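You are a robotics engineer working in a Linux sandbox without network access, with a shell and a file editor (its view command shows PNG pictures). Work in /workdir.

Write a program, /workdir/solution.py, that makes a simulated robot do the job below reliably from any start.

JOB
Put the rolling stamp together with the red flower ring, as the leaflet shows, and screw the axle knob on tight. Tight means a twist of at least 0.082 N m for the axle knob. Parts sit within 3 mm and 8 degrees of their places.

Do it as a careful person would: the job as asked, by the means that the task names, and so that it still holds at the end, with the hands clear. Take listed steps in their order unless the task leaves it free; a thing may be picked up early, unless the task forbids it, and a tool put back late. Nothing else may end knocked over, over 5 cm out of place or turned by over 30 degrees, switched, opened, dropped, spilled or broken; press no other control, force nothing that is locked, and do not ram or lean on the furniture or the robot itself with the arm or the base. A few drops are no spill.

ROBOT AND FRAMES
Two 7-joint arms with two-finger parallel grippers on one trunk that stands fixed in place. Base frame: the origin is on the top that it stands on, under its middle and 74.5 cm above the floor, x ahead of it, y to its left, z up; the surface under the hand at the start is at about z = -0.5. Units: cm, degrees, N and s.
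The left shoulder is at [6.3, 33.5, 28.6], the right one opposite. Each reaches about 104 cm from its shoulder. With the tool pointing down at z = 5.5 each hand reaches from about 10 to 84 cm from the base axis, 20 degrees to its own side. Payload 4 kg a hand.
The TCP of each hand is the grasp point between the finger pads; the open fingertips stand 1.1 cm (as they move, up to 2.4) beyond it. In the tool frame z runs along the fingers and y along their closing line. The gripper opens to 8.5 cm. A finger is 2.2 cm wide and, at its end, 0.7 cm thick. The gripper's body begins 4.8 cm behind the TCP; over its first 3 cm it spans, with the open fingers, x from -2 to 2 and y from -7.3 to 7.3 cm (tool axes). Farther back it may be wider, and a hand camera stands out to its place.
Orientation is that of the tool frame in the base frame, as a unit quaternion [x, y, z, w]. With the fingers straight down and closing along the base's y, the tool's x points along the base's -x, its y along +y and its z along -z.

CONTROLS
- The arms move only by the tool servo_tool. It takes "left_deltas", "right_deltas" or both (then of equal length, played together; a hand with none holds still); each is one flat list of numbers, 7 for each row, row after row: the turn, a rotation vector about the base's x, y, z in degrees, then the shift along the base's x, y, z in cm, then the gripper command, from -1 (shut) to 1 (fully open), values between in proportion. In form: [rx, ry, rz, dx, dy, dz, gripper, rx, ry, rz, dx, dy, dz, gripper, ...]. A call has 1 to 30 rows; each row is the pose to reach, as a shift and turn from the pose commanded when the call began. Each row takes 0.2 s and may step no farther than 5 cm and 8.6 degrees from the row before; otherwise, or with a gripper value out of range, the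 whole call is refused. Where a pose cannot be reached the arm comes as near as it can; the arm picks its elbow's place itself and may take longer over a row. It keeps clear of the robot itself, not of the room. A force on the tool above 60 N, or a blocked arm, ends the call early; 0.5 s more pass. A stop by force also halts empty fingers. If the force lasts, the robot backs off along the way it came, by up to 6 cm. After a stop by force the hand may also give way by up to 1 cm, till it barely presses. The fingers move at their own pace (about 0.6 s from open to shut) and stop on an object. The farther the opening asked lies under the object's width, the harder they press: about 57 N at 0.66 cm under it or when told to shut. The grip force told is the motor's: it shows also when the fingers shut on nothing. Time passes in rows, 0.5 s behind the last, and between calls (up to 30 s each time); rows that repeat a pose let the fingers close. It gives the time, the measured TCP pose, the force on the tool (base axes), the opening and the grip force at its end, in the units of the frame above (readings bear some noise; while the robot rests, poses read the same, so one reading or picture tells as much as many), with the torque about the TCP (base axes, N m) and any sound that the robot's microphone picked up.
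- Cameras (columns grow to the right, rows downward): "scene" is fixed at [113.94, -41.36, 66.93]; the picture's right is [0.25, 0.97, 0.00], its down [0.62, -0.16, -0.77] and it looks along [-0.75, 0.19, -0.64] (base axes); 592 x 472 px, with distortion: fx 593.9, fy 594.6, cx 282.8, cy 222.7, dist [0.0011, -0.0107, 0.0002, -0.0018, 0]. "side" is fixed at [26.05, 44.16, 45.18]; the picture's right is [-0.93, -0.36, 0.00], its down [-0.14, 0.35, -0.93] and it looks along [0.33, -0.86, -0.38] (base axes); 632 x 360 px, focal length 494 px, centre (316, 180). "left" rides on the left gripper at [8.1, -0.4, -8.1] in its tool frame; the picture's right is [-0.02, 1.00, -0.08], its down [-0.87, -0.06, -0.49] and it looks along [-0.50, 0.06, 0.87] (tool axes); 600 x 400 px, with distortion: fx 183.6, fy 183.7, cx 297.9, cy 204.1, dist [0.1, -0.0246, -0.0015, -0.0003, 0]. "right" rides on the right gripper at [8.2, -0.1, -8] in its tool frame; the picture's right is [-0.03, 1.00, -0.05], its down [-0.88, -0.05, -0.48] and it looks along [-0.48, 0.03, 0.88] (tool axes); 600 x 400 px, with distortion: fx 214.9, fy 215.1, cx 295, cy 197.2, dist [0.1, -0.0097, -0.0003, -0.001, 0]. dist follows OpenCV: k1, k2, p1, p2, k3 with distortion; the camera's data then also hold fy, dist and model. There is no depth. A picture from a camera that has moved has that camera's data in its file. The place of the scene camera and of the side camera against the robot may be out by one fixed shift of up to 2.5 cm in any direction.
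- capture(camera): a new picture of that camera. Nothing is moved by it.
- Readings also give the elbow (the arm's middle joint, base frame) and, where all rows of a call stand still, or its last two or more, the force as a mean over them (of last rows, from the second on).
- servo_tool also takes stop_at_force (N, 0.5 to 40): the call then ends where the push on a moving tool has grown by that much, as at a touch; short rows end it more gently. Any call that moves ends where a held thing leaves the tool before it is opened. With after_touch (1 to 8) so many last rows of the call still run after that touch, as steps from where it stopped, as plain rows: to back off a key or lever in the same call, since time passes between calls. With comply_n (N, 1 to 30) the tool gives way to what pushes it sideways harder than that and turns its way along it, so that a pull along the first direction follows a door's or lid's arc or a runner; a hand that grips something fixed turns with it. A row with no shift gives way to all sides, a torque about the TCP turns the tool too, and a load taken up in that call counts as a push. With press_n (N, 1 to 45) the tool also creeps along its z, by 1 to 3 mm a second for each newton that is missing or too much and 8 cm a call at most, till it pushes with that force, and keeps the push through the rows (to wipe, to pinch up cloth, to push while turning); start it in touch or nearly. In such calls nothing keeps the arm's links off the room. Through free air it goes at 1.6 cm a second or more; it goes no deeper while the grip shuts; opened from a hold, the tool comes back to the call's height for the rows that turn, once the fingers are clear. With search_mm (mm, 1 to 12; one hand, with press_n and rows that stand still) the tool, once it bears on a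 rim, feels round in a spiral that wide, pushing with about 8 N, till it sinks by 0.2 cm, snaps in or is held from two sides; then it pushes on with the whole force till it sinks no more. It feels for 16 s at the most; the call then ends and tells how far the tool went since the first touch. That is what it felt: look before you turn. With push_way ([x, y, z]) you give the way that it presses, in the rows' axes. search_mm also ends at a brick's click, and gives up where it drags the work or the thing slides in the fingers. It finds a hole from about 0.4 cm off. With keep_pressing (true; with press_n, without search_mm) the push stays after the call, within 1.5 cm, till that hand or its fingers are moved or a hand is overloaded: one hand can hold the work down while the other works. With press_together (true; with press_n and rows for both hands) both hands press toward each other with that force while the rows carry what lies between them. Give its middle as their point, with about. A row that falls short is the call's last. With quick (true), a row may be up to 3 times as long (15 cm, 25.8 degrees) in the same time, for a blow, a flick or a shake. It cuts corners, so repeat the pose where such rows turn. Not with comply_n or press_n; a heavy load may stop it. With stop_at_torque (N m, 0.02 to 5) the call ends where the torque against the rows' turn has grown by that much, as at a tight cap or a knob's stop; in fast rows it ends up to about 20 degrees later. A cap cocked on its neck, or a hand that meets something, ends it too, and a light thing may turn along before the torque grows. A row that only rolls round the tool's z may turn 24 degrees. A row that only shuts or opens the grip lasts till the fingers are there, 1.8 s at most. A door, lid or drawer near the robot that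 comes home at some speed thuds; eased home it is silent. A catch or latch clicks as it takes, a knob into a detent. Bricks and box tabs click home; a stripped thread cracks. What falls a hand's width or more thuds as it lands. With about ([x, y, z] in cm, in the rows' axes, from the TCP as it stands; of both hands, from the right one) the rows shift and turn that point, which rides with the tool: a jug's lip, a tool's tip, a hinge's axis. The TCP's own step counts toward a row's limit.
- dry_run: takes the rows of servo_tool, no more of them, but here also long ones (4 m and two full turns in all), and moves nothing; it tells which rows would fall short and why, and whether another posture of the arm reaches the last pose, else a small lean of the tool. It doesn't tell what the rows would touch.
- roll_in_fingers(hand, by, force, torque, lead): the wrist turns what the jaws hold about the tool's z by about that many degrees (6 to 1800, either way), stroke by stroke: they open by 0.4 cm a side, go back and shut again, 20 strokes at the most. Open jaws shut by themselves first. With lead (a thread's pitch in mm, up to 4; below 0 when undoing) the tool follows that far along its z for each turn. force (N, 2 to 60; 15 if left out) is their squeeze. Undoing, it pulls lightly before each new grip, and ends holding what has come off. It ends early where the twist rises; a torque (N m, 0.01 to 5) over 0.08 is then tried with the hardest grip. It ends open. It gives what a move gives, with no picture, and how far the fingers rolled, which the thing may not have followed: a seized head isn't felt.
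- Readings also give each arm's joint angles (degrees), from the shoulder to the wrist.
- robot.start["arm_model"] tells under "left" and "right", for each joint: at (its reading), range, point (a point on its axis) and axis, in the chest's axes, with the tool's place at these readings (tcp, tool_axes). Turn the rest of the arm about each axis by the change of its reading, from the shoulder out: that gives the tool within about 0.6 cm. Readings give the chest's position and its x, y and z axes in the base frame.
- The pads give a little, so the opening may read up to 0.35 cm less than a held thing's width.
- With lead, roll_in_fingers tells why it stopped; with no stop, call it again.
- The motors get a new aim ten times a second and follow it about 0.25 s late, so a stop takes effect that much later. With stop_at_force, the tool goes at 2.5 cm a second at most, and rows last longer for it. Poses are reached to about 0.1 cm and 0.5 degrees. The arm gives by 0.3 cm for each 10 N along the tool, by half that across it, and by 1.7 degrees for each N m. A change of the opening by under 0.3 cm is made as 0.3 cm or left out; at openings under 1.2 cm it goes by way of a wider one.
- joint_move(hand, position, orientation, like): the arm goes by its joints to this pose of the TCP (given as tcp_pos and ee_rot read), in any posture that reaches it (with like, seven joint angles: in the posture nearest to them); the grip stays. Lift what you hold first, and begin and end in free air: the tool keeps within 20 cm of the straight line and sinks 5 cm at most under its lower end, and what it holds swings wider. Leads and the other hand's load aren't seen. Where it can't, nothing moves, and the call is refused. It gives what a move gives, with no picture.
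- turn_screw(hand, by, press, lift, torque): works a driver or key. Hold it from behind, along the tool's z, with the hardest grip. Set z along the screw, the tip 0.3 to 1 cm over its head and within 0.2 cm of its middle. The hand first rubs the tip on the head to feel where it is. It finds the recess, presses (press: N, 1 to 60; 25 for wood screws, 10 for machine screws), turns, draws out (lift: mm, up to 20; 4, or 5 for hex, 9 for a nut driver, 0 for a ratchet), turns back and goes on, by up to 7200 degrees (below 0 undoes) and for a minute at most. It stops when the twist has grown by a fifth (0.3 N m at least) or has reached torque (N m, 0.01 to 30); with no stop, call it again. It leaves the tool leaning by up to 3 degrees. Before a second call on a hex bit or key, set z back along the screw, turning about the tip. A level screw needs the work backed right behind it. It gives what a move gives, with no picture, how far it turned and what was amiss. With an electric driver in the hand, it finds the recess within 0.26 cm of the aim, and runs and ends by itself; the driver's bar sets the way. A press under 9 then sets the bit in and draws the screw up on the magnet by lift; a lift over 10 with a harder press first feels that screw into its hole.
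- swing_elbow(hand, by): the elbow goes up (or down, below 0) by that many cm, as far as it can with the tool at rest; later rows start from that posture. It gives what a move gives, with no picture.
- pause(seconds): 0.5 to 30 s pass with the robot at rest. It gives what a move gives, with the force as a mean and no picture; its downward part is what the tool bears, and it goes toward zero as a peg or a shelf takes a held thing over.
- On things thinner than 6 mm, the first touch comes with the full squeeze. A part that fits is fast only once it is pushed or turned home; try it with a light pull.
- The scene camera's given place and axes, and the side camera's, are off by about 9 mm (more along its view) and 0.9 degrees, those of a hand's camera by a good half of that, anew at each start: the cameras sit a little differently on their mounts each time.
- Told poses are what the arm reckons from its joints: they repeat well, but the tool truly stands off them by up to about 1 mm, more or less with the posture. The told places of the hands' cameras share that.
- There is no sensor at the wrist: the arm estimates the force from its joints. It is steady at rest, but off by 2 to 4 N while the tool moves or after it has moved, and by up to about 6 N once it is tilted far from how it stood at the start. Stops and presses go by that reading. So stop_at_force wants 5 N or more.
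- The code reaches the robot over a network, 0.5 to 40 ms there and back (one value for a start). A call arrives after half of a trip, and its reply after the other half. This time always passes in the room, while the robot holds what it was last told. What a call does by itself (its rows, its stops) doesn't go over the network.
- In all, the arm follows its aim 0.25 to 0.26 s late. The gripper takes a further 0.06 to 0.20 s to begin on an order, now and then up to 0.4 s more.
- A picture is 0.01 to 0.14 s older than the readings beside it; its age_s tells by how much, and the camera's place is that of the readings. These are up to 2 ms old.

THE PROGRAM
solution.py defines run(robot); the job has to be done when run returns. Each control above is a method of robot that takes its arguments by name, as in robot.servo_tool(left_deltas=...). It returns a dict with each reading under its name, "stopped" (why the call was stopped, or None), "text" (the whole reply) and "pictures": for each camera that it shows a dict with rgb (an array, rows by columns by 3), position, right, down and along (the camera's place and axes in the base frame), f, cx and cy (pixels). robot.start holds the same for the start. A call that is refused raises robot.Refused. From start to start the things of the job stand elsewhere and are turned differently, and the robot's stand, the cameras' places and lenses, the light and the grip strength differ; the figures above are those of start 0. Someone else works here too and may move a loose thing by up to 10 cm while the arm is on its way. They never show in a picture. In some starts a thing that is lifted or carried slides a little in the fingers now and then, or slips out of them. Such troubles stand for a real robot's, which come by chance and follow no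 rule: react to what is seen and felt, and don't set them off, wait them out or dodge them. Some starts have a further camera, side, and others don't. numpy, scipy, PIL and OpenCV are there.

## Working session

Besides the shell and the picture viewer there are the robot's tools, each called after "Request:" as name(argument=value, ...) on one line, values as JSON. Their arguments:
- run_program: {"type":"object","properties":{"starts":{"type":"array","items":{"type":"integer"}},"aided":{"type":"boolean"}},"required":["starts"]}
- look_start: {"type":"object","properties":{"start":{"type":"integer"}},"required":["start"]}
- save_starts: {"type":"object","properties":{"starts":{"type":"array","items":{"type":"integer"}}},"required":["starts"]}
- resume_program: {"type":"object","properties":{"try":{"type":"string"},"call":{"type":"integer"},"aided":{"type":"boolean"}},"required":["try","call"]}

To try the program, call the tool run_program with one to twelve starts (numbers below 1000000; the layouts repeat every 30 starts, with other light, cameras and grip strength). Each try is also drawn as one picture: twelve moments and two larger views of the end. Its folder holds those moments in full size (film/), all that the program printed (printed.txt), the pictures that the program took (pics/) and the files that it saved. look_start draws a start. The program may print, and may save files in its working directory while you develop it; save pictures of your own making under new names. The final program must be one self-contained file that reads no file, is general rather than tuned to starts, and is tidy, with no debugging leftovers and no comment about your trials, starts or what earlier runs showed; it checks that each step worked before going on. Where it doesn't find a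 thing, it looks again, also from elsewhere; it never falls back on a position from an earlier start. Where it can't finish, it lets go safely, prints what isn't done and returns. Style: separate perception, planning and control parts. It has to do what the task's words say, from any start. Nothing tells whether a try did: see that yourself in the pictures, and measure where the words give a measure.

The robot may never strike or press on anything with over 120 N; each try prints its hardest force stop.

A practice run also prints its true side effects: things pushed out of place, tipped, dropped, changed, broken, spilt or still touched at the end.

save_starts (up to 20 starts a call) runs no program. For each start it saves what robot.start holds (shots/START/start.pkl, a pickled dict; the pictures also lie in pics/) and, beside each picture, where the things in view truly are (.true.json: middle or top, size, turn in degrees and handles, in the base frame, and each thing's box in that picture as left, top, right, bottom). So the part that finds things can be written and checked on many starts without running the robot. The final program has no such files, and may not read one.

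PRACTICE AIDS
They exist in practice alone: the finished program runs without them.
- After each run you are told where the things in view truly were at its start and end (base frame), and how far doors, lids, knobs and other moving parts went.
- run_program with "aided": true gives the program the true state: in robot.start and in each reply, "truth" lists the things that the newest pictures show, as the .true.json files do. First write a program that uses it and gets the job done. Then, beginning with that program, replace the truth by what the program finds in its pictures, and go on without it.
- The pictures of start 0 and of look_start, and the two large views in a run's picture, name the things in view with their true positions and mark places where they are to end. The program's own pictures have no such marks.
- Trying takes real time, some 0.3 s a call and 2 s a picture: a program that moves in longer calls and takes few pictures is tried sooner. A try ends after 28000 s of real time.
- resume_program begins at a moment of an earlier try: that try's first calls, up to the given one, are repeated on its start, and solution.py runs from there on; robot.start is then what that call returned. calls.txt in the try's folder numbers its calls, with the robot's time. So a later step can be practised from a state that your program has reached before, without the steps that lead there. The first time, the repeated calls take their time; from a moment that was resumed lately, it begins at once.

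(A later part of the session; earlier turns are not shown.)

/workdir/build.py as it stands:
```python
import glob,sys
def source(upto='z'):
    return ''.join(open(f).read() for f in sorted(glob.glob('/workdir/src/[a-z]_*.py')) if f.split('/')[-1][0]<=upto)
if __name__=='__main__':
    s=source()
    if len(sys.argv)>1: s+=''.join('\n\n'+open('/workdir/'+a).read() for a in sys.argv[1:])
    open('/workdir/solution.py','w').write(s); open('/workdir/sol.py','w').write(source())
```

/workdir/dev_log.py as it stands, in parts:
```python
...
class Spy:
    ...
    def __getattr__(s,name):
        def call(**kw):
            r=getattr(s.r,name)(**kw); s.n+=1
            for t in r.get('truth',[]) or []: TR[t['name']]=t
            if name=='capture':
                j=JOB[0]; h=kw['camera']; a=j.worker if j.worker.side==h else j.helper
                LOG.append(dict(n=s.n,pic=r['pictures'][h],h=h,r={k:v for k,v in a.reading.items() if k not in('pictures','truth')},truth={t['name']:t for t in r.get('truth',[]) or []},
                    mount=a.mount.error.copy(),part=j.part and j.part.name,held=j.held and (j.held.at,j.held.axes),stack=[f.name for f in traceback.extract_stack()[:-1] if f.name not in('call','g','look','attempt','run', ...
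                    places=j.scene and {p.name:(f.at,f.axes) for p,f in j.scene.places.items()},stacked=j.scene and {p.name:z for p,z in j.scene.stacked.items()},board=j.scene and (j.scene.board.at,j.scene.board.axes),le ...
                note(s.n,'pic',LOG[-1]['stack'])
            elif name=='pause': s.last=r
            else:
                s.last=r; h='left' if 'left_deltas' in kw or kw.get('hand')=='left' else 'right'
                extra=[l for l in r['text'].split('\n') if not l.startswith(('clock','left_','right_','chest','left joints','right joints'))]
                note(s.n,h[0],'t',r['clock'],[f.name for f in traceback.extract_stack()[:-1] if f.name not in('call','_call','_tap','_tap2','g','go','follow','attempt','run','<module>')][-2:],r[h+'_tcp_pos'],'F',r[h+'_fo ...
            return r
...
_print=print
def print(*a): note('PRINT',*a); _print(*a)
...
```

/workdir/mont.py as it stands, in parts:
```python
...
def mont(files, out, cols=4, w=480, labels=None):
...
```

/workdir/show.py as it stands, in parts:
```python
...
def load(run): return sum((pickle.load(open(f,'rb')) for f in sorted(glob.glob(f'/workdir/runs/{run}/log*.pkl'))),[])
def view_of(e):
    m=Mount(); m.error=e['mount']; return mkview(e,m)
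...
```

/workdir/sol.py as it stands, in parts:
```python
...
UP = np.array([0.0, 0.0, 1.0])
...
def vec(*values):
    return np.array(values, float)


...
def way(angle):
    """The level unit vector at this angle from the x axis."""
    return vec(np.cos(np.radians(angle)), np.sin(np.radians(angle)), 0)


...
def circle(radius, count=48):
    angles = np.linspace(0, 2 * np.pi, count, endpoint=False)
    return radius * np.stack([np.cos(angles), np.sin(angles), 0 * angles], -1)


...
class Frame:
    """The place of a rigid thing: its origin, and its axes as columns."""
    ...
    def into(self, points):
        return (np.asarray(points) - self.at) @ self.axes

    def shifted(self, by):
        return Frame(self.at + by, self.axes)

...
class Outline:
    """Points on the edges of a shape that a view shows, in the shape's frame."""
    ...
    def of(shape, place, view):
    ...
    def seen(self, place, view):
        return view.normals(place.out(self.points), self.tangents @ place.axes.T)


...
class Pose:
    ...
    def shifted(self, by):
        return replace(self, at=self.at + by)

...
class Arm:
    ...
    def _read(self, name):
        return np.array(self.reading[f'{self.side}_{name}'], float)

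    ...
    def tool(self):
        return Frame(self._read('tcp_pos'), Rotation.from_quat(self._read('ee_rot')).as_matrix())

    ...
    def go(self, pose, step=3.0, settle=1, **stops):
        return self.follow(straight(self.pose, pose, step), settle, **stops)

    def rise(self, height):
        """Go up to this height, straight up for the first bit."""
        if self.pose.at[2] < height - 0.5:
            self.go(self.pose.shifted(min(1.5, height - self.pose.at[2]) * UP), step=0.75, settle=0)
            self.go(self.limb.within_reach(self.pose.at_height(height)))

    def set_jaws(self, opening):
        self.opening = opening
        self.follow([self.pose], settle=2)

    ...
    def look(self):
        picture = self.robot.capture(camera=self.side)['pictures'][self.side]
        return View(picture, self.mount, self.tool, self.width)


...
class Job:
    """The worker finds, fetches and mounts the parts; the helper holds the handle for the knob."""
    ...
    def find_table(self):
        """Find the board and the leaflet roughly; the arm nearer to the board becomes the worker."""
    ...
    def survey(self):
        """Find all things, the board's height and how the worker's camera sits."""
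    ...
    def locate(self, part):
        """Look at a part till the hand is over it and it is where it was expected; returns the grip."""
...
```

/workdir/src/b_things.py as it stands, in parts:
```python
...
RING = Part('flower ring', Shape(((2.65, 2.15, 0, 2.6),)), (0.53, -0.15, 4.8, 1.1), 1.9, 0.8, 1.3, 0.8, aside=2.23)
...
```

```bash
cd /workdir && export OMP_NUM_THREADS=1 && sed -n '/^10[5-9] /,/^140 /p' runs/023_start11/trace.txt | cut -c1-220 | head -70; python show.py 023_start11 110 135
```

```text
105 r t 194.4 ['take_upright', 'take'] [47.71, 0.43, 5.66] F [0.3, 0.7, -1.7] T 0.21 w 2.36 0.0  []
106 r t 196.1 ['take_upright', 'take'] [47.73, 0.41, 4.17] F [0.5, 0.0, -2.7] T 0.13 w 2.36 0.1  []
107 r t 197.6 ['close_on', 'set_jaws'] [47.73, 0.41, 4.18] F [0.6, -0.1, -2.6] T 0.14 w 0.72 82.4  []
108 pic ['_run_code', 'mount', 'take_upright', 'take']
   taken flower ring [0.39 2.23] true (array([-0.06, -0.01, -0.02]), 0)
109 r t 201.0 ['look_from', 'travel'] [61.97, -12.72, 16.14] F [0.2, 1.9, -1.0] T 0.05 w 0.72 82.5  []
110 pic ['mount', 'thread_on', 'measure_axle', 'look_from']
   hold flower ring [0.048 2.23  3.704] px [-0.16  0.67] 0.71 true (array([-0.1 ,  0.02, -0.06]), 0)
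   axle (array([63.17, -4.57,  0.48]), np.float64(-161.4), array([ 0.04,  0.04, -0.02]))
111 r t 202.9 ['look_from', 'travel'] [60.99, -4.32, 11.82] F [0.0, -0.3, -1.5] T 0.0 w 0.72 82.5  []
112 pic ['_run_code', 'mount', 'thread_on', 'look_from']
   hold flower ring [0.048 2.23  3.704] px [0.37 0.51] 0.74 true (array([-0.1 ,  0.01, -0.08]), 0)
113 r t 204.2 ['mount', 'thread_on'] [60.97, -4.36, 9.04] F [-0.2, 1.0, -3.4] T 0.07 w 0.72 82.3  []
114 r t 206.6 ['mount', 'thread_on'] [60.97, -4.17, 8.58] F [-0.8, 0.2, -3.9] T 0.07 w 0.72 82.1 stopped in row 9 (right hand): the force on the tool changed by as muc []
   TAP flower ring BLOCKED [0.117 0.006 4.402] [-0.8  0.2 -3.9]
115 r t 207.5 ['mount', 'thread_on'] [60.97, -4.34, 9.12] F [0.5, 0.7, -3.0] T -0.12 w 0.72 82.1  []
116 r t 209.8 ['mount', 'thread_on'] [60.97, -4.3, 8.25] F [1.0, -0.3, -1.5] T 0.15 w 0.72 82.8  []
   TAP flower ring ok [-0.012  0.025  4.072] [ 1.  -0.3 -1.5]
117 r t 210.9 ['mount', 'thread_on'] [60.97, -4.28, 7.62] F [1.2, 0.3, -2.4] T 0.19 w 0.72 82.3  []
118 r t 212.4 ['release', 'set_jaws'] [60.97, -4.28, 7.61] F [1.2, 0.2, -2.5] T 0.19 w 1.8 0.1  []
119 r t 213.3 ['release', 'rise'] [60.97, -4.27, 9.15] F [-1.1, 1.3, -2.4] T -0.08 w 1.8 0.1  []
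120 r t 214.5 ['release', 'rise'] [61.0, -4.3, 12.54] F [1.1, 0.8, -0.6] T 0.02 w 1.8 0.0  []
121 r t 216.4 ['look_from', 'travel'] [61.95, -12.69, 16.21] F [-1.4, 0.8, -3.1] T -0.06 w 1.8 0.2  []
122 pic ['_run_code', 'mount', 'sits', 'look_from']
   axle (array([63.62, -4.93,  0.48]), np.float64(-161.5), array([-0.04,  0.06, -0.02]))
123 r t 218.3 ['sits', 'travel'] [63.62, -4.9, 11.8] F [0.4, 2.3, -1.9] T 0.02 w 4.6 0.1  []
124 r t 221.8 ['mount', 'sits'] [63.82, -4.93, 8.46] F [0.4, 0.3, 0.8] T -0.02 w 4.6 0.4 stopped in row 15 (right hand): the force on the tool changed by as mu []
   PRESS gap 1.29 {'stop_at_force': 8}
125 r t 223.8 ['mount', 'sits'] [64.26, -4.93, 8.25] F [0.7, -0.3, 0.5] T 0.11 w 4.6 0.6 stopped in row 7 (right hand): the force on the tool changed by as muc []
   PRESS gap 1.08 {'stop_at_force': 14}
126 r t 225.9 ['mount', 'sits'] [63.8, -4.9, 7.22] F [1.5, -0.1, 11.5] T 0.18 w 4.64 3.6  []
   PRESS gap 0.05 {'stop_at_force': 25}
127 r t 226.8 ['sits', 'rise'] [63.53, -4.93, 7.84] F [-0.9, 1.3, -1.5] T 0.02 w 4.6 0.2  []
128 r t 227.9 ['sits', 'rise'] [63.51, -4.89, 12.39] F [0.3, 1.1, 0.1] T 0.08 w 4.6 0.1  []
   SITS flower ring True
129 r t 230.7 ['look_from', 'travel'] [37.03, -8.85, 10.56] F [0.5, 1.5, -2.7] T 0.04 w 3.8 0.1  []
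130 pic ['take_upright', 'take', 'locate', 'look_from']
131 r t 232.4 ['look_from', 'travel'] [43.55, -3.82, 5.52] F [1.0, 2.3, -1.3] T 0.15 w 3.8 0.0  []
132 pic ['take_upright', 'take', 'locate', 'look_from']
   measure side disc (array([43.62, -3.9 ,  0.48]), 0, array([ 0.02,  0.  , -0.02]))
133 r t 233.3 ['take_upright', 'take'] [43.48, -3.79, 4.76] F [-0.9, 1.7, -1.2] T 0.13 w 3.8 0.0  []
134 r t 235.0 ['take_upright', 'take'] [43.5, -3.82, 3.28] F [-1.6, 1.7, -0.1] T 0.16 w 3.8 0.0  []
135 r t 236.3 ['close_on', 'set_jaws'] [43.51, -3.82, 3.28] F [-1.5, 1.7, 0.1] T 0.17 w 2.12 31.5  []
136 pic ['_run_code', 'mount', 'take_upright', 'take']
   taken side disc [-0.02 -0.03] true (array([ 0.04,  0.04, -0.02]), 0)
137 r t 238.9 ['look_from', 'travel'] [62.18, -13.02, 16.02] F [0.0, 1.5, -1.6] T 0.0 w 2.12 31.1  []
138 pic ['mount', 'thread_on', 'measure_axle', 'look_from']
   hold side disc [0.053 0.    2.799] px [-0.3  -0.65] 0.57 true (array([-0.03,  0.03,  0.02]), 0)
   axle None
139 r t 243.7 ['look_from', 'travel'] [59.12, 0.2, 15.45] F [-0.2, -1.1, 0.7] T 0.06 w 2.12 30.8  []
140 pic ['measure_axle', 'find_again', 'look_round', 'look_from']
```

View /workdir/v/a.png

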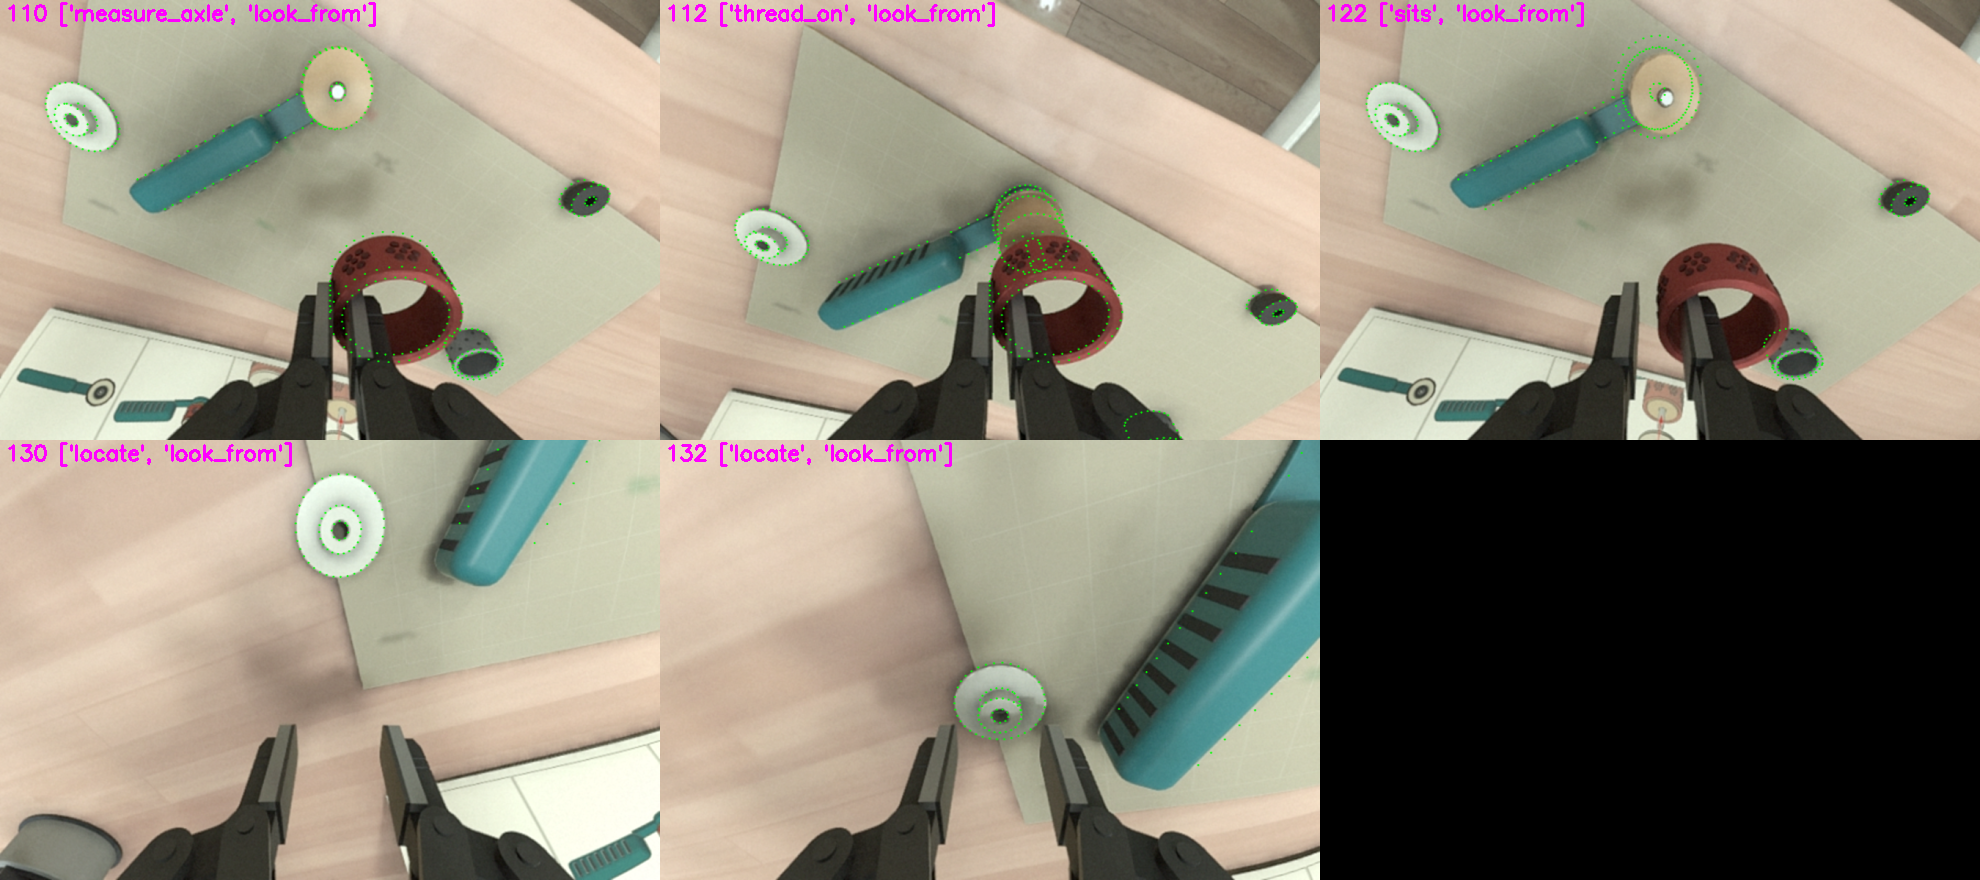

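```bash
cd /workdir && export OMP_NUM_THREADS=1 && grep -n "flower" runs/023_start0/trace.txt | cut -c1-200; grep -n -B3 -A22 "taken flower" runs/023_start0/trace.txt | cut -c1-200 | tail -30; cat > t11.py <<'E'
from show import *
ims=[];labs=[]
for run,ns in (('023_start11',(108,112,122)),):
    L=load(run)
    for e in L:
        if e['n'] in ns:
            im=np.asarray(e['pic']['rgb'],np.uint8)[190:360,250:450,::-1]; im=(255*(im/255.)**0.55).astype(np.uint8)
            ims.append(cv2.resize(im,None,fx=3.3,fy=3.3,interpolation=cv2.INTER_CUBIC)); labs.append(str(e['n']))
            t=e['truth'].get('flower ring'); v=view_of(e); print(e['n'],t and (v.tool.into(vec(*t['centre'])).round(2),t['tilt']),e['r']['right_gripper_width'])
mont(ims,'v/a.png',3,660,labs)
E
python t11.py; grep -n -A14 "taken flower" runs/022_start9/trace.txt runs/022_start0/trace.txt| cut -c1-230 | head -60
```

```text
105:   measure flower ring (array([ 42.8 , -33.22,   0.19]), 0, array([-0.1 , -0.02, -0.01]))
110:   taken flower ring [0.34 0.15] true (array([ 0.1 ,  0.06, -0.01]), 0)
113:   hold flower ring [-0.047  2.23   3.747] px [ 0.33 -0.03] 0.78 true (array([ 0.05,  0.01, -0.02]), 0)
117:   hold flower ring [-0.047  2.23   3.747] px [0.76 0.27] 0.73 true (array([ 0.07,  0.09, -0.02]), 0)
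120:   TAP flower ring ok [0.008 0.068 4.05 ] [1.6 0.9 0.4]
133:   SITS flower ring True
107-87 r t 171.1 ['take_upright', 'take'] [42.84, -31.01, 3.93] F [-0.1, 2.1, 1.6] T 0.12 w 2.36 0.1  []
108-88 r t 172.6 ['close_on', 'set_jaws'] [42.85, -31.01, 3.94] F [-0.1, 2.2, 1.9] T 0.13 w 0.72 56.1  []
109-89 pic ['_run_code', 'mount', 'take_upright', 'take']
110:   taken flower ring [0.34 0.15] true (array([ 0.1 ,  0.06, -0.01]), 0)
111-90 r t 174.8 ['look_from', 'travel'] [47.71, -33.64, 15.83] F [0.2, 1.5, 0.5] T 0.01 w 0.72 57.1  []
112-91 pic ['mount', 'thread_on', 'measure_axle', 'look_from']
113-   hold flower ring [-0.047  2.23   3.747] px [ 0.33 -0.03] 0.78 true (array([ 0.05,  0.01, -0.02]), 0)
114-   axle (array([ 54.94, -29.66,   0.19]), np.float64(109.7), array([ 0.05,  0.07, -0.01]))
115-92 r t 176.7 ['look_from', 'travel'] [53.95, -27.68, 11.53] F [0.1, 0.4, 0.5] T 0.09 w 0.72 57.1  []
116-93 pic ['_run_code', 'mount', 'thread_on', 'look_from']
117-   hold flower ring [-0.047  2.23   3.747] px [0.76 0.27] 0.73 true (array([ 0.07,  0.09, -0.02]), 0)
118-94 r t 178.0 ['mount', 'thread_on'] [53.9, -27.72, 8.85] F [1.3, 1.1, 0.8] T 0.05 w 0.72 56.4  []
119-95 r t 180.3 ['mount', 'thread_on'] [53.94, -27.74, 7.99] F [1.6, 0.9, 0.4] T 0.08 w 0.72 57.1  []
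120-   TAP flower ring ok [0.008 0.068 4.05 ] [1.6 0.9 0.4]
121-96 r t 181.4 ['mount', 'thread_on'] [53.93, -27.73, 7.34] F [1.6, 1.0, 1.0] T 0.09 w 0.72 56.2  []
122-97 r t 183.0 ['release', 'set_jaws'] [53.93, -27.73, 7.34] F [1.5, 0.6, 1.4] T 0.05 w 1.8 0.1  []
123-98 r t 183.9 ['release', 'rise'] [53.94, -27.69, 8.88] F [-0.1, 2.7, 1.2] T 0.08 w 1.8 0.1  []
124-99 r t 185.0 ['release', 'rise'] [53.88, -27.71, 12.17] F [0.1, 1.1, 1.0] T 0.03 w 1.8 0.1  []
125-100 r t 186.7 ['look_from', 'travel'] [47.25, -32.33, 15.81] F [0.2, 0.0, 0.2] T 0.02 w 1.8 0.1  []
126-101 pic ['_run_code', 'mount', 'sits', 'look_from']
127-   axle (array([ 55.16, -30.06,   0.19]), np.float64(110.0), array([-0.06,  0.03, -0.01]))
128-102 r t 188.6 ['sits', 'travel'] [55.2, -30.07, 11.53] F [1.2, 1.4, 1.7] T 0.11 w 4.6 0.1  []
129-103 r t 192.8 ['mount', 'sits'] [55.17, -30.05, 6.85] F [0.5, 1.7, 3.0] T 0.08 w 4.6 0.2 stopped in row 19 (right hand): the force on the tool changed by as mu []
130-   PRESS gap -0.03 {'stop_at_force': 8}
131-104 r t 193.8 ['sits', 'rise'] [55.2, -30.09, 8.37] F [0.8, 0.9, 0.1] T 0.03 w 4.6 0.1  []
132-105 r t 194.9 ['sits', 'rise'] [55.15, -30.01, 12.21] F [0.1, 0.6, 1.3] T -0.1 w 4.6 0.0  []
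108 (array([-0.01,  2.22,  2.38]), 0) 0.72
112 (array([-0.06,  2.24,  2.32]), 0) 0.72
122 (array([-0.43,  2.64,  2.41]), 1) 1.8
runs/022_start9/trace.txt:99:   taken flower ring [-3.18 -1.07] true (array([-0.04,  0.  , -0.08]), 0)
runs/022_start9/trace.txt-100-80 l t 162.3 ['look_from', 'travel'] [44.59, 23.85, 15.95] F [1.8, 0.9, -1.0] T -0.01 w 4.88 0.7  
runs/022_start9/trace.txt-101-81 pic ['mount', 'thread_on', 'measure_axle', 'look_from']
runs/022_start9/trace.txt-102-82 pic ['_run_module_as_main', '_run_code', 'let_go']
runs/022_start9/trace.txt-103-83 l t 164.7 ['put_down', 'travel'] [59.06, 32.4, 5.66] F [0.7, 1.4, -1.4] T 0.06 w 4.88 0.8  
runs/022_start9/trace.txt-104-84 l t 166.7 ['lay_down', 'put_down'] [59.03, 32.43, 4.24] F [1.1, -1.2, -0.3] T 0.13 w 4.88 0.9 stopped in row 7 (left hand): the force on the tool changed by as much as was asked; the commanded pose
runs/022_start9/trace.txt-105-85 l t 167.8 ['release', 'set_jaws'] [59.05, 32.44, 4.24] F [0.1, -1.7, -0.1] T -0.01 w 6.04 0.0  
runs/022_start9/trace.txt-106-86 l t 168.7 ['release', 'rise'] [59.03, 32.44, 5.79] F [0.0, -0.1, -0.8] T -0.11 w 6.04 0.0  
runs/022_start9/trace.txt-107-87 l t 170.1 ['release', 'rise'] [59.04, 32.44, 12.38] F [0.7, 1.7, 0.9] T -0.14 w 6.04 0.1  
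runs/022_start9/trace.txt-108-PRINT the flower ring has slid in the fingers; trying again
runs/022_start9/trace.txt-109-88 l t 171.9 ['look_from', 'travel'] [50.86, 32.51, 11.94] F [0.4, -1.0, 0.1] T 0.07 w 6.96 0.0  
runs/022_start9/trace.txt-110-89 pic ['take_upright', 'take', 'locate', 'look_from']
runs/022_start9/trace.txt-111-90 l t 173.7 ['look_from', 'travel'] [59.1, 32.4, 6.51] F [0.4, -0.5, -0.2] T 0.05 w 6.96 0.0  
runs/022_start9/trace.txt-112-91 pic ['take_upright', 'take', 'locate', 'look_from']
runs/022_start9/trace.txt-113-   measure flower ring (array([59.11, 32.46,  0.32]), 0, array([ 0.11, -0.04, -0.08]))
--
runs/022_start9/trace.txt:118:   taken flower ring [ 2.12 -1.27] true (array([-0.11, -0.07, -0.08]), 0)
runs/022_start9/trace.txt-119-96 l t 180.9 ['look_from', 'travel'] [44.68, 23.77, 15.98] F [1.7, -0.3, -2.6] T 0.06 w 4.8 1.3  
runs/022_start9/trace.txt-120-97 pic ['mount', 'thread_on', 'measure_axle', 'look_from']
runs/022_start9/trace.txt-121-   hold flower ring [-0.037  0.     3.307] px [0.52 0.26] 0.46 true (array([-0.05, -0.14, -0.13]), 0)
runs/022_start9/trace.txt-122-   axle (array([52.83, 24.47,  0.32]), np.float64(-146.7), array([ 0.01,  0.  , -0.08]))
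runs/022_start9/trace.txt-123-98 l t 182.8 ['look_from', 'travel'] [52.89, 24.46, 11.32] F [0.5, -0.9, -0.4] T 0.16 w 4.8 1.4  
runs/022_start9/trace.txt-124-99 pic ['_run_code', 'mount', 'thread_on', 'look_from']
runs/022_start9/trace.txt-125-100 pic ['_run_module_as_main', '_run_code', 'let_go']
runs/022_start9/trace.txt-126-101 l t 185.1 ['put_down', 'travel'] [59.2, 32.36, 5.66] F [1.2, 0.0, -1.4] T 0.11 w 4.8 0.9  
runs/022_start9/trace.txt-127-102 l t 187.2 ['lay_down', 'put_down'] [59.18, 32.36, 3.63] F [2.6, 1.1, -0.5] T 0.18 w 4.8 0.9  
runs/022_start9/trace.txt-128-103 l t 188.8 ['release', 'set_jaws'] [59.18, 32.37, 3.63] F [1.6, 0.6, 0.4] T 0.19 w 5.92 0.1  
runs/022_start9/trace.txt-129-104 l t 189.7 ['release', 'rise'] [59.17, 32.36, 5.19] F [0.9, 1.7, -1.3] T -0.04 w 5.92 0.1  
runs/022_start9/trace.txt-130-105 l t 191.0 ['release', 'rise'] [59.16, 32.4, 12.38] F [0.7, -2.1, 0.3] T 0.0 w 5.92 0.1  
runs/022_start9/trace.txt-131-PRINT the flower ring has slid in the fingers; trying again
runs/022_start9/trace.txt-132-106 l t 192.8 ['look_from', 'travel'] [50.99, 32.43, 11.96] F [1.1, 0.2, 0.1] T 0.13 w 6.92 0.1  
--
runs/022_start9/trace.txt:141:   taken flower ring [ 3.33 -1.22] true (array([-0.08, -0.13, -0.08]), 0)
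runs/022_start9/trace.txt-142-114 l t 201.0 ['look_from', 'travel'] [44.88, 22.4, 15.98] F [0.8, -0.6, -0.3] T 0.1 w 4.84 1.2  
runs/022_start9/trace.txt-143-115 pic ['mount', 'thread_on', 'measure_axle', 'look_from']
runs/022_start9/trace.txt-144-   hold flower ring [-0.058  0.     3.377] px [ 0.52 -0.78] 0.47 true (array([-0.02, -0.12, -0.1 ]), 0)
runs/022_start9/trace.txt-145-   axle (array([52.83, 24.45,  0.32]), np.float64(-146.6), array([ 0.02, -0.02, -0.08]))
runs/022_start9/trace.txt-146-116 l t 202.9 ['look_from', 'travel'] [52.9, 24.43, 11.35] F [0.3, -1.0, 0.1] T 0.03 w 4.84 1.1  
runs/022_start9/trace.txt-147-117 pic ['_run_code', 'mount', 'thread_on', 'look_from']
runs/022_start9/trace.txt-148-   hold flower ring [-0.058  0.     3.377] px [-0.26 -1.42] 0.47 true (array([-0.04, -0.09, -0.03]), 0)
runs/022_start9/trace.txt-149-118 l t 204.3 ['mount', 'thread_on'] [52.85, 24.46, 8.66] F [-0.5, 1.2, -0.5] T 0.14 w 5.2 20.2  
runs/022_start9/trace.txt-150-119 l t 206.7 ['mount', 'thread_on'] [52.86, 24.43, 7.73] F [1.3, -0.4, 0.7] T 0.27 w 5.28 30.7  
runs/022_start9/trace.txt-151-   TAP flower ring ok [-0.02   0.018  4.03 ] [ 1.3 -0.4  0.7]
runs/022_start9/trace.txt-152-120 l t 208.8 ['mount', 'thread_on'] [52.87, 24.44, 5.65] F [0.7, 0.5, 0.5] T 0.2 w 5.28 30.4  
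runs/022_start9/trace.txt-153-121 l t 210.1 ['release', 'set_jaws'] [52.87, 24.44, 5.65] F [0.8, 0.5, 0.5] T 0.19 w 6.4 0.1  
runs/022_start9/trace.txt-154-122 l t 211.0 ['release', 'rise'] [52.85, 24.44, 7.17] F [1.9, 0.6, -1.2] T -0.14 w 6.4 0.1  
runs/022_start9/trace.txt-155-123 l t 212.2 ['release', 'rise'] [52.93, 24.41, 12.36] F [0.3, 1.3, 0.8] T 0.0 w 6.4 0.1  
--
runs/022_start0/trace.txt:99:   taken flower ring [ 2.08 -0.1 ] true (array([ 0.09,  0.  , -0.02]), 0)
runs/022_start0/trace.txt-100-80 r t 159.8 ['look_from', 'travel'] [47.23, -32.35, 15.78] F [1.2, 0.0, -0.3] T 0.07 w 4.84 0.2  
runs/022_start0/trace.txt-101-81 pic ['mount', 'thread_on', 'measure_axle', 'look_from']
runs/022_start0/trace.txt-102-82 pic ['_run_module_as_main', '_run_code', 'let_go']
runs/022_start0/trace.txt-103-83 r t 161.2 ['release', 'set_jaws'] [47.23, -32.35, 15.78] F [1.0, -0.2, -0.1] T 0.08 w 5.92 0.0  
runs/022_start0/trace.txt-104-PRINT the flower ring has slid in the fingers; trying again
runs/022_start0/trace.txt-105-84 r t 162.6 ['look_from', 'travel'] [47.23, -32.35, 15.78] F [1.2, 0.0, 0.0] T 0.08 w 5.92 0.0  
runs/022_start0/trace.txt-106-85 pic ['_run_code', 'mount', 'sits', 'look_from']
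runs/022_start0/trace.txt-107-   axle (array([ 54.94, -29.69,   0.18]), np.float64(109.6), array([-0.05,  0.04, -0.02]))
runs/022_start0/trace.txt-108-86 r t 164.5 ['sits', 'travel'] [54.92, -29.69, 11.46] F [0.6, 0.4, 1.0] T 0.0 w 4.64 0.0  
runs/022_start0/trace.txt-109-87 r t 168.8 ['mount', 'sits'] [54.98, -29.71, 6.1] F [-0.6, -0.1, 1.6] T -0.02 w 4.64 0.2  
runs/022_start0/trace.txt-110-   PRESS gap -0.76 {'stop_at_force': 8}
```

View /workdir/v/a.png

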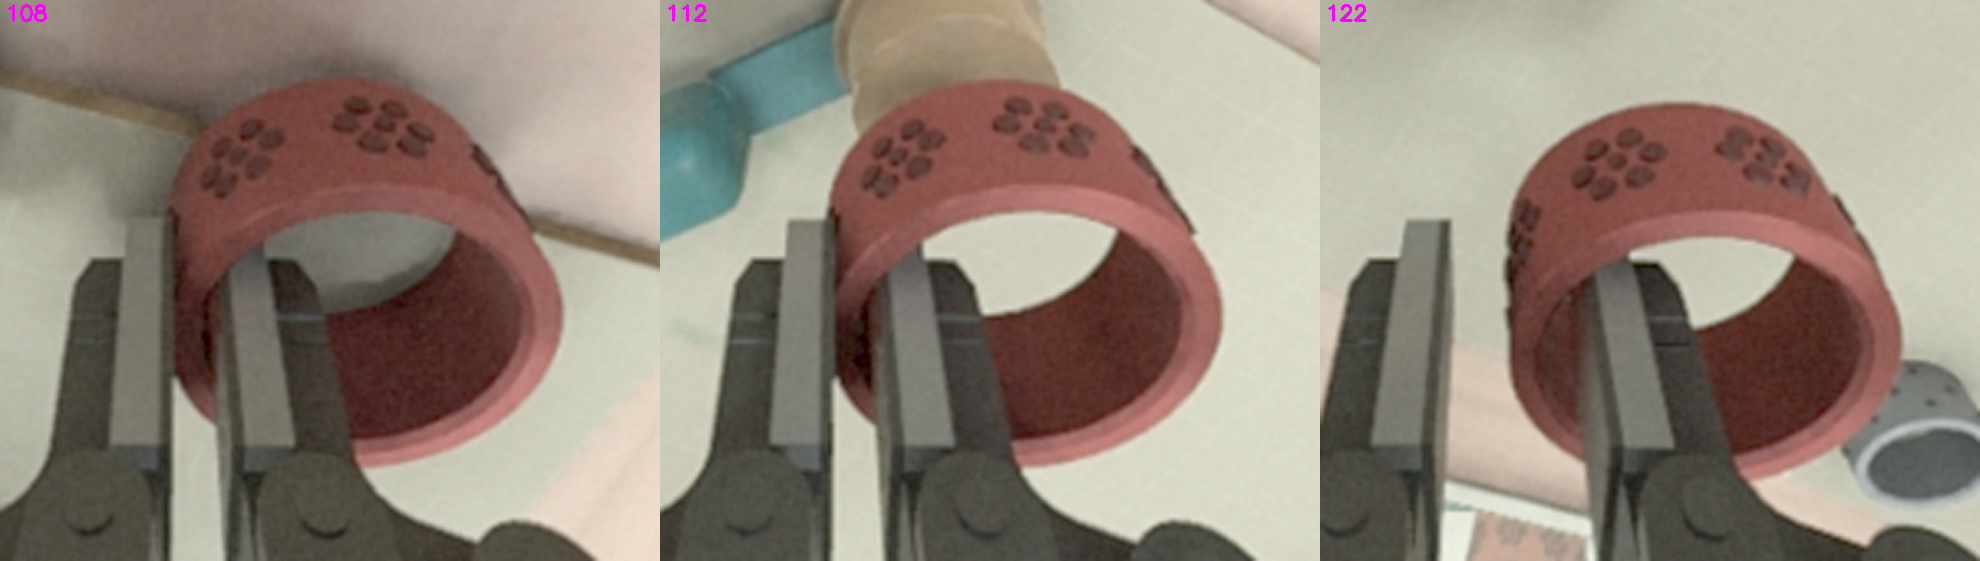

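```bash
cd /workdir && export OMP_NUM_THREADS=1 && grep -n -B4 "taken flower" runs/022_start0/trace.txt runs/021_start*/trace.txt | cut -c1-200; cat > dev_ring.py <<'E'
def _run(robot):
    job=Job(robot); job.find_table(); job.survey()
    w=job.worker; R=replace(RING,width=5.3,tips=0.5,squeeze=0.4,aside=0.0)
    job.scene.places[R]=job.scene.places.pop(RING)
    grip=job.locate(R); place=job.scene.places.pop(R); job.scene.places[RING]=place
    w.go(grip,step=0.5)
    for o in (4.9,4.5,4.1,3.7,3.3,2.9):
        w.set_jaws(o); w.look(); _print(o,w.width,w._read('gripper_force'),w.tool.into(vec(*TR['flower ring']['centre'])).round(2),TR['flower ring'].get('size'))
    w.set_jaws(6.5); w.look(); _print(w.tool.into(vec(*TR['flower ring']['centre'])).round(2),TR['flower ring'].get('size'))
    w.set_jaws(4.0); w.look()
    for k in range(3):
        w.go(grip.shifted(12*UP),step=4.5); w.look(); _print('up',w.width,w._read('gripper_force'),w.tool.into(vec(*TR['flower ring']['centre'])).round(2),TR['flower ring']['tilt'])
        w.go(replace(grip.shifted(12*UP+6*way(120*k)),heading=grip.heading+30),step=4.5); w.look(); _print('side',w.width,w._read('gripper_force'),w.tool.into(vec(*TR['flower ring']['centre'])).round(2),TR['flower ring']['tilt'])
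    w.go(grip.shifted(3*UP)); w.go(grip,step=0.5); w.set_jaws(6.5); w.rise(15)
E
python build.py dev_log.py dev_ring.py
```

```text
runs/022_start0/trace.txt-95-76 r t 154.7 ['take_upright', 'take'] [42.81, -33.19, 4.96] F [0.8, 1.5, 0.6] T -0.01 w 6.92 0.1  
runs/022_start0/trace.txt-96-77 r t 156.4 ['take_upright', 'take'] [42.79, -33.23, 3.4] F [1.2, 1.6, 2.1] T 0.11 w 6.92 0.1  
runs/022_start0/trace.txt-97-78 r t 157.9 ['close_on', 'set_jaws'] [42.79, -33.19, 3.45] F [0.8, 3.1, 3.7] T 0.06 w 4.84 1.6  
runs/022_start0/trace.txt-98-79 pic ['_run_code', 'mount', 'take_upright', 'take']
runs/022_start0/trace.txt:99:   taken flower ring [ 2.08 -0.1 ] true (array([ 0.09,  0.  , -0.02]), 0)
--
runs/022_start0/trace.txt-127-101 r t 188.4 ['take_upright', 'take'] [48.24, -36.23, 4.95] F [0.9, 0.9, 1.6] T 0.16 w 6.92 0.0  
runs/022_start0/trace.txt-128-102 r t 190.1 ['take_upright', 'take'] [48.25, -36.33, 3.44] F [0.7, 1.7, 0.9] T 0.1 w 6.92 0.0  
runs/022_start0/trace.txt-129-103 r t 191.6 ['close_on', 'set_jaws'] [48.27, -36.32, 3.49] F [1.0, 2.5, 2.3] T 0.01 w 4.84 0.8  
runs/022_start0/trace.txt-130-104 pic ['_run_code', 'mount', 'take_upright', 'take']
runs/022_start0/trace.txt:131:   taken flower ring [ 2.8  -0.11] true (array([ 0.02, -0.02, -0.02]), 0)
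--
runs/022_start0/trace.txt-150-121 r t 210.1 ['take_upright', 'take'] [47.12, -32.32, 4.93] F [1.6, 0.2, 1.2] T 0.01 w 6.92 0.1  
runs/022_start0/trace.txt-151-122 r t 211.8 ['take_upright', 'take'] [47.05, -32.31, 3.42] F [0.2, 0.3, 1.0] T 0.14 w 6.92 0.0  
runs/022_start0/trace.txt-152-123 r t 213.3 ['close_on', 'set_jaws'] [47.07, -32.3, 3.5] F [0.5, 0.1, 2.4] T 0.11 w 4.84 0.9  
runs/022_start0/trace.txt-153-124 pic ['_run_code', 'mount', 'take_upright', 'take']
runs/022_start0/trace.txt:154:   taken flower ring [-2.32 -0.15] true (array([ 0.09, -0.02, -0.02]), 0)
--
runs/022_start0/trace.txt-169-137 r t 226.3 ['take_upright', 'take'] [53.55, -40.52, 4.95] F [1.3, 0.7, 0.9] T 0.01 w 6.92 0.0  
runs/022_start0/trace.txt-170-138 r t 228.0 ['take_upright', 'take'] [53.55, -40.5, 3.44] F [0.0, 1.4, 1.3] T -0.05 w 6.92 0.3  
runs/022_start0/trace.txt-171-139 r t 229.5 ['close_on', 'set_jaws'] [53.57, -40.53, 3.54] F [0.2, -0.9, 3.8] T -0.03 w 4.88 1.6  
runs/022_start0/trace.txt-172-140 pic ['_run_code', 'mount', 'take_upright', 'take']
runs/022_start0/trace.txt:173:   taken flower ring [ 1.94 -0.1 ] true (array([ 0.1 ,  0.05, -0.02]), 0)
--
runs/022_start0/trace.txt-192-157 r t 247.8 ['take_upright', 'take'] [49.26, -35.05, 4.92] F [0.0, 1.3, 4.4] T 0.06 w 6.92 0.0  
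runs/022_start0/trace.txt-193-158 r t 249.5 ['take_upright', 'take'] [49.21, -35.08, 3.47] F [0.3, 0.3, 3.0] T 0.15 w 6.92 0.0  
runs/022_start0/trace.txt-194-159 r t 250.8 ['close_on', 'set_jaws'] [49.23, -35.11, 3.51] F [1.0, -0.4, 3.9] T 0.16 w 4.84 1.5  
runs/022_start0/trace.txt-195-160 pic ['_run_code', 'mount', 'take_upright', 'take']
runs/022_start0/trace.txt:196:   taken flower ring [-2.78  0.06] true (array([ 0.11,  0.07, -0.02]), 0)
--
runs/022_start0/trace.txt-215-177 r t 268.1 ['take_upright', 'take'] [52.8, -37.49, 4.96] F [-0.1, 0.9, 0.7] T -0.05 w 6.92 0.2  
runs/022_start0/trace.txt-216-178 r t 269.8 ['take_upright', 'take'] [52.78, -37.52, 3.45] F [-1.2, 1.5, 2.2] T -0.06 w 6.92 0.0  
runs/022_start0/trace.txt-217-179 r t 275.7 ['close_on', 'set_jaws'] [52.77, -37.48, 3.52] F [-1.4, 3.0, 3.5] T -0.04 w 4.88 2.0  
runs/022_start0/trace.txt-218-180 pic ['_run_code', 'mount', 'take_upright', 'take']
runs/022_start0/trace.txt:219:   taken flower ring [ 1.7  -0.88] true (array([ 0.08, -0.02, -0.02]), 0)
--
runs/022_start0/trace.txt-238-197 r t 294.6 ['take_upright', 'take'] [51.38, -36.49, 4.81] F [-0.2, 0.9, 1.2] T 0.0 w 6.92 0.0  
runs/022_start0/trace.txt-239-198 r t 296.4 ['take_upright', 'take'] [51.39, -36.48, 3.31] F [0.0, 0.6, 1.1] T 0.06 w 6.92 0.0  
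runs/022_start0/trace.txt-240-199 r t 302.3 ['close_on', 'set_jaws'] [51.42, -36.53, 3.4] F [0.9, 0.2, 2.7] T 0.04 w 4.88 1.3  
runs/022_start0/trace.txt-241-200 pic ['_run_code', 'mount', 'take_upright', 'take']
runs/022_start0/trace.txt:242:   taken flower ring [ 2.68 -0.1 ] true (array([ 0.09, -0.02, -0.02]), 0)
```

Request:
run_program(starts=[0,9,5,10], aided=true)

```text
start 0: the program ran to its end; ended at 120 s after 61 calls; force stops 0; side effects: none; picture: runs/024_start0/film.png
truly, at the start (base frame, cm): roller handle middle [52.4, -22.5, 3.5], turned 109.0 degrees; spacer middle [66.9, -46.3, 0.7], turned 84.0 degrees; roller drum middle [34.6, -14.4, 1.7], turned -53.0 degrees; flower ring middle [42.9, -33.2, 1.5], turned -170.0 degrees; side disc middle [25.9, -19.9, 0.8], turned 165.0 degrees; axle knob middle [67.2, -32.6, 0.8], turned -97.0 degrees; rolling stamp leaflet middle [33.9, -54.2, 12.7], turned 137.0 degrees; dot ring middle [57.4, -48.9, 1.5], turned 130.0 degrees; project board middle [51.9, -31.4, -0.2], turned 130.0 degrees
truly, at the end (base frame, cm): roller handle middle [52.4, -22.5, 3.5], turned 109.0 degrees; spacer middle [66.9, -46.3, 0.7], turned 84.0 degrees; roller drum middle [34.6, -14.4, 1.7], turned -53.0 degrees; flower ring middle [42.9, -33.2, 1.5], turned -169.0 degrees; side disc middle [25.9, -19.9, 0.8], turned 165.0 degrees; axle knob middle [67.2, -32.6, 0.8], turned -97.0 degrees; project board middle [51.9, -31.4, -0.2], turned 130.0 degrees; rolling stamp leaflet middle [33.9, -54.2, 12.7], turned 137.0 degrees; dot ring middle [57.4, -48.9, 1.5], turned 130.0 degrees
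4.9 4.96 1.2 [ 0.08 -0.02  1.24] [5.3, 5.3, 2.6]
4.5 4.4 1.5 [0.08 0.02 1.33] [5.3, 5.3, 2.6]
4.1 4.04 2.6 [0.07 0.01 1.33] [5.3, 5.3, 2.6]
3.7 3.64 4.2 [0.07 0.04 1.36] [5.3, 5.3, 2.6]
3.3 3.36 6.2 [0.08 0.05 1.38] [5.3, 5.3, 2.6]
2.9 3.0 10.5 [0.01 0.02 1.25] [5.3, 5.3, 2.6]
[0.01 0.02 1.25] [5.3, 5.3, 2.6]
up 4.04 2.3 [0.01 0.04 1.39] 0
side 4.04 2.2 [0.   0.02 1.4 ] 0
up 4.04 2.4 [0.09 0.02 1.45] 0
side 4.04 2.3 [-0.02 -0.02  1.38] 0
up 4.04 1.9 [0.07 0.07 1.37] 0
side 4.04 2.0 [ 0.01 -0.01  1.47] 0
calls 61 pics 26 clock 119.6 real 172

start 9: the program ran to its end; ended at 117 s after 61 calls; force stops 0; side effects: none; picture: runs/024_start9/film.png
truly, at the start (base frame, cm): roller handle middle [51.2, 24.1, 3.7], turned -147.0 degrees; spacer middle [65.7, 26.5, 0.9], turned 113.0 degrees; roller drum middle [71.4, 36.0, 1.9], turned -125.0 degrees; flower ring middle [34.1, 29.6, 1.7], turned 38.0 degrees; side disc middle [54.1, 10.7, 1.0], turned 56.0 degrees; axle knob middle [51.0, 32.9, 1.0], turned 131.0 degrees; rolling stamp leaflet middle [53.8, -5.0, 13.0], turned -174.0 degrees; project board middle [54.3, 22.2, 0.0], turned -172.0 degrees
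truly, at the end (base frame, cm): roller handle middle [51.2, 24.1, 3.7], turned -147.0 degrees; spacer middle [65.7, 26.5, 0.9], turned 113.0 degrees; roller drum middle [71.4, 36.0, 1.9], turned -125.0 degrees; flower ring middle [34.1, 29.7, 1.7], turned 39.0 degrees; side disc middle [54.1, 10.7, 1.0], turned 56.0 degrees; axle knob middle [51.0, 32.9, 1.0], turned 131.0 degrees; project board middle [54.4, 22.2, 0.0], turned -172.0 degrees; rolling stamp leaflet middle [53.8, -5.0, 13.0], turned -174.0 degrees; dot ring middle [72.1, 17.5, 1.7], turned -172.0 degrees
4.9 4.96 1.2 [-0.09  0.03  1.26] [5.3, 5.3, 2.6]
4.5 4.52 2.9 [-0.05 -0.    1.35] [5.3, 5.3, 2.6]
4.1 4.08 4.8 [-0.05  0.01  1.36] [5.3, 5.3, 2.6]
3.7 3.8 6.9 [-0.03  0.01  1.35] [5.3, 5.3, 2.6]
3.3 3.4 12.8 [-0.03  0.    1.4 ] [5.3, 5.3, 2.6]
2.9 3.16 17.0 [-0.05  0.01  1.43] [5.3, 5.3, 2.6]
[-0.02  0.02  1.32] [5.3, 5.3, 2.6]
up 4.04 4.6 [-0.09  0.02  1.44] 0
side 4.04 4.6 [-0.02 -0.02  1.51] 0
up 4.04 4.4 [-0.12 -0.01  1.49] 0
side 4.04 4.8 [-0.1  -0.05  1.48] 0
up 4.04 4.2 [-0.12 -0.02  1.46] 0
side 4.04 4.3 [-0.1  -0.09  1.49] 0
calls 61 pics 26 clock 116.8 real 164

start 5: the program ran to its end; ended at 114 s after 61 calls; force stops 0; side effects: none; picture: runs/024_start5/film.png
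truly, at the start (base frame, cm): roller handle middle [55.3, -5.8, 3.5], turned 178.0 degrees; spacer middle [76.7, -18.8, 0.7], turned -166.0 degrees; roller drum middle [71.8, -13.0, 1.7], turned 0.0 degrees; flower ring middle [49.0, -13.4, 1.5], turned -171.0 degrees; side disc middle [52.7, -20.1, 0.8], turned 6.0 degrees; axle knob middle [40.5, -13.7, 0.8], turned -161.0 degrees; rolling stamp leaflet middle [42.6, -40.0, 12.7], turned 148.0 degrees; project board middle [59.3, -13.6, -0.2], turned 145.0 degrees; dot ring middle [69.3, -29.1, 1.5], turned 145.0 degrees
truly, at the end (base frame, cm): roller handle middle [55.3, -5.8, 3.5], turned 178.0 degrees; spacer middle [76.7, -18.8, 0.7], turned -166.0 degrees; roller drum middle [71.8, -13.0, 1.7], turned 0.0 degrees; flower ring middle [49.0, -13.4, 1.5], turned -170.0 degrees; side disc middle [52.7, -20.1, 0.8], turned 6.0 degrees; axle knob middle [40.5, -13.7, 0.8], turned -161.0 degrees; project board middle [59.3, -13.6, -0.2], turned 145.0 degrees; rolling stamp leaflet middle [42.6, -40.0, 12.7], turned 148.0 degrees; dot ring middle [69.3, -29.1, 1.5], turned 145.0 degrees
4.9 4.97 1.1 [0.   0.02 1.2 ] [5.3, 5.3, 2.6]
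4.5 4.51 4.2 [-0.01  0.02  1.3 ] [5.3, 5.3, 2.6]
4.1 4.21 5.0 [0.   0.01 1.34] [5.3, 5.3, 2.6]
3.7 3.83 8.3 [-0.    0.01  1.4 ] [5.3, 5.3, 2.6]
3.3 3.51 12.6 [-0.02  0.01  1.47] [5.3, 5.3, 2.6]
2.9 3.24 20.0 [-0.04  0.01  1.51] [5.3, 5.3, 2.6]
[-0.03  0.01  1.51] [5.3, 5.3, 2.6]
up 3.92 7.1 [0.   0.01 1.67] 0
side 3.92 6.7 [ 0.01 -0.07  1.71] 0
up 3.92 6.8 [-0.01 -0.06  1.68] 0
side 3.92 7.2 [-0.02  0.02  1.72] 0
up 3.92 7.4 [-0.03  0.03  1.62] 0
side 3.92 7.4 [-0.03  0.01  1.63] 0
calls 61 pics 26 clock 113.5 real 165

start 10: the program ran to its end; ended at 117 s after 61 calls; force stops 0; side effects: none; picture: runs/024_start10/film.png
truly, at the start (base frame, cm): roller handle middle [46.0, -15.2, 3.3], turned 22.0 degrees; spacer middle [65.6, -30.6, 0.5], turned 28.0 degrees; roller drum middle [65.1, -20.9, 1.5], turned -79.0 degrees; flower ring middle [45.2, -34.1, 1.3], turned -94.0 degrees; side disc middle [30.6, -22.3, 0.6], turned 168.0 degrees; axle knob middle [71.2, -37.7, 0.6], turned 122.0 degrees; rolling stamp leaflet middle [32.3, -48.9, 12.6], turned 133.0 degrees; dot ring middle [62.1, -43.5, 1.3], turned 140.0 degrees; project board middle [53.5, -27.2, -0.4], turned 140.0 degrees
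truly, at the end (base frame, cm): roller handle middle [46.0, -15.2, 3.3], turned 22.0 degrees; spacer middle [65.6, -30.6, 0.5], turned 28.0 degrees; roller drum middle [65.1, -20.9, 1.5], turned -79.0 degrees; flower ring middle [45.2, -34.2, 1.3], turned -96.0 degrees; side disc middle [30.7, -22.3, 0.6], turned 168.0 degrees; axle knob middle [71.2, -37.7, 0.6], turned 122.0 degrees; project board middle [53.5, -27.2, -0.4], turned 140.0 degrees; rolling stamp leaflet middle [32.3, -48.9, 12.6], turned 133.0 degrees; dot ring middle [62.1, -43.5, 1.3], turned 140.0 degrees
4.9 4.96 1.4 [ 0.07 -0.02  1.31] [5.3, 5.3, 2.6]
4.5 4.29 2.2 [ 0.05 -0.01  1.36] [5.3, 5.3, 2.6]
4.1 4.03 2.6 [ 0.06 -0.03  1.34] [5.3, 5.3, 2.6]
3.7 3.65 4.3 [0.09 0.   1.39] [5.3, 5.3, 2.6]
3.3 3.33 7.7 [0.07 0.   1.38] [5.3, 5.3, 2.6]
2.9 2.64 35.2 [0.05 0.03 1.41] [5.3, 5.3, 2.6]
[0.09 0.02 1.36] [5.3, 5.3, 2.6]
up 4.03 2.9 [ 0.01 -0.    1.44] 0
side 4.03 2.1 [0.08 0.   1.42] 0
up 4.03 2.3 [0.07 0.02 1.39] 0
side 4.03 2.2 [ 0.   -0.01  1.49] 0
up 4.03 3.0 [0.05 0.06 1.48] 0
side 4.03 2.5 [0.08 0.02 1.41] 0
calls 61 pics 26 clock 117.0 real 164
```

```bash
cd /workdir && export OMP_NUM_THREADS=1 && cat > t11.py <<'E'
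from show import *
ims=[];labs=[]
for run in ('024_start9',):
    L=load(run)
    for e in L[-14:-3]:
            v=view_of(e); t=e['truth']['flower ring']; c=v.tool.into(vec(*t['centre'])); w=e['r'][e['h']+'_gripper_width']
            im=np.asarray(e['pic']['rgb'],np.uint8)[190:400,180:420,::-1]; im=(255*(im/255.)**0.55).astype(np.uint8); k=2
            im=cv2.resize(im,None,fx=k,fy=k,interpolation=cv2.INTER_CUBIC)
            f=v.tool@Frame(c+1.3*UP,np.diag([1.,-1,-1]))
            p,_=Outline.of(RING.shape,f,v).seen(f,v)
            for q in ((p-(180,190)+0.5)*k-0.5)[::2]: cv2.circle(im,(int(q[0]*4),int(q[1]*4)),3,(0,255,0),-1,cv2.LINE_AA,2)
            ims.append(im); labs.append(str(w))
mont(ims,'v/a.png',4,480,labs)
E
python t11.py
```

```text
(no output)
```

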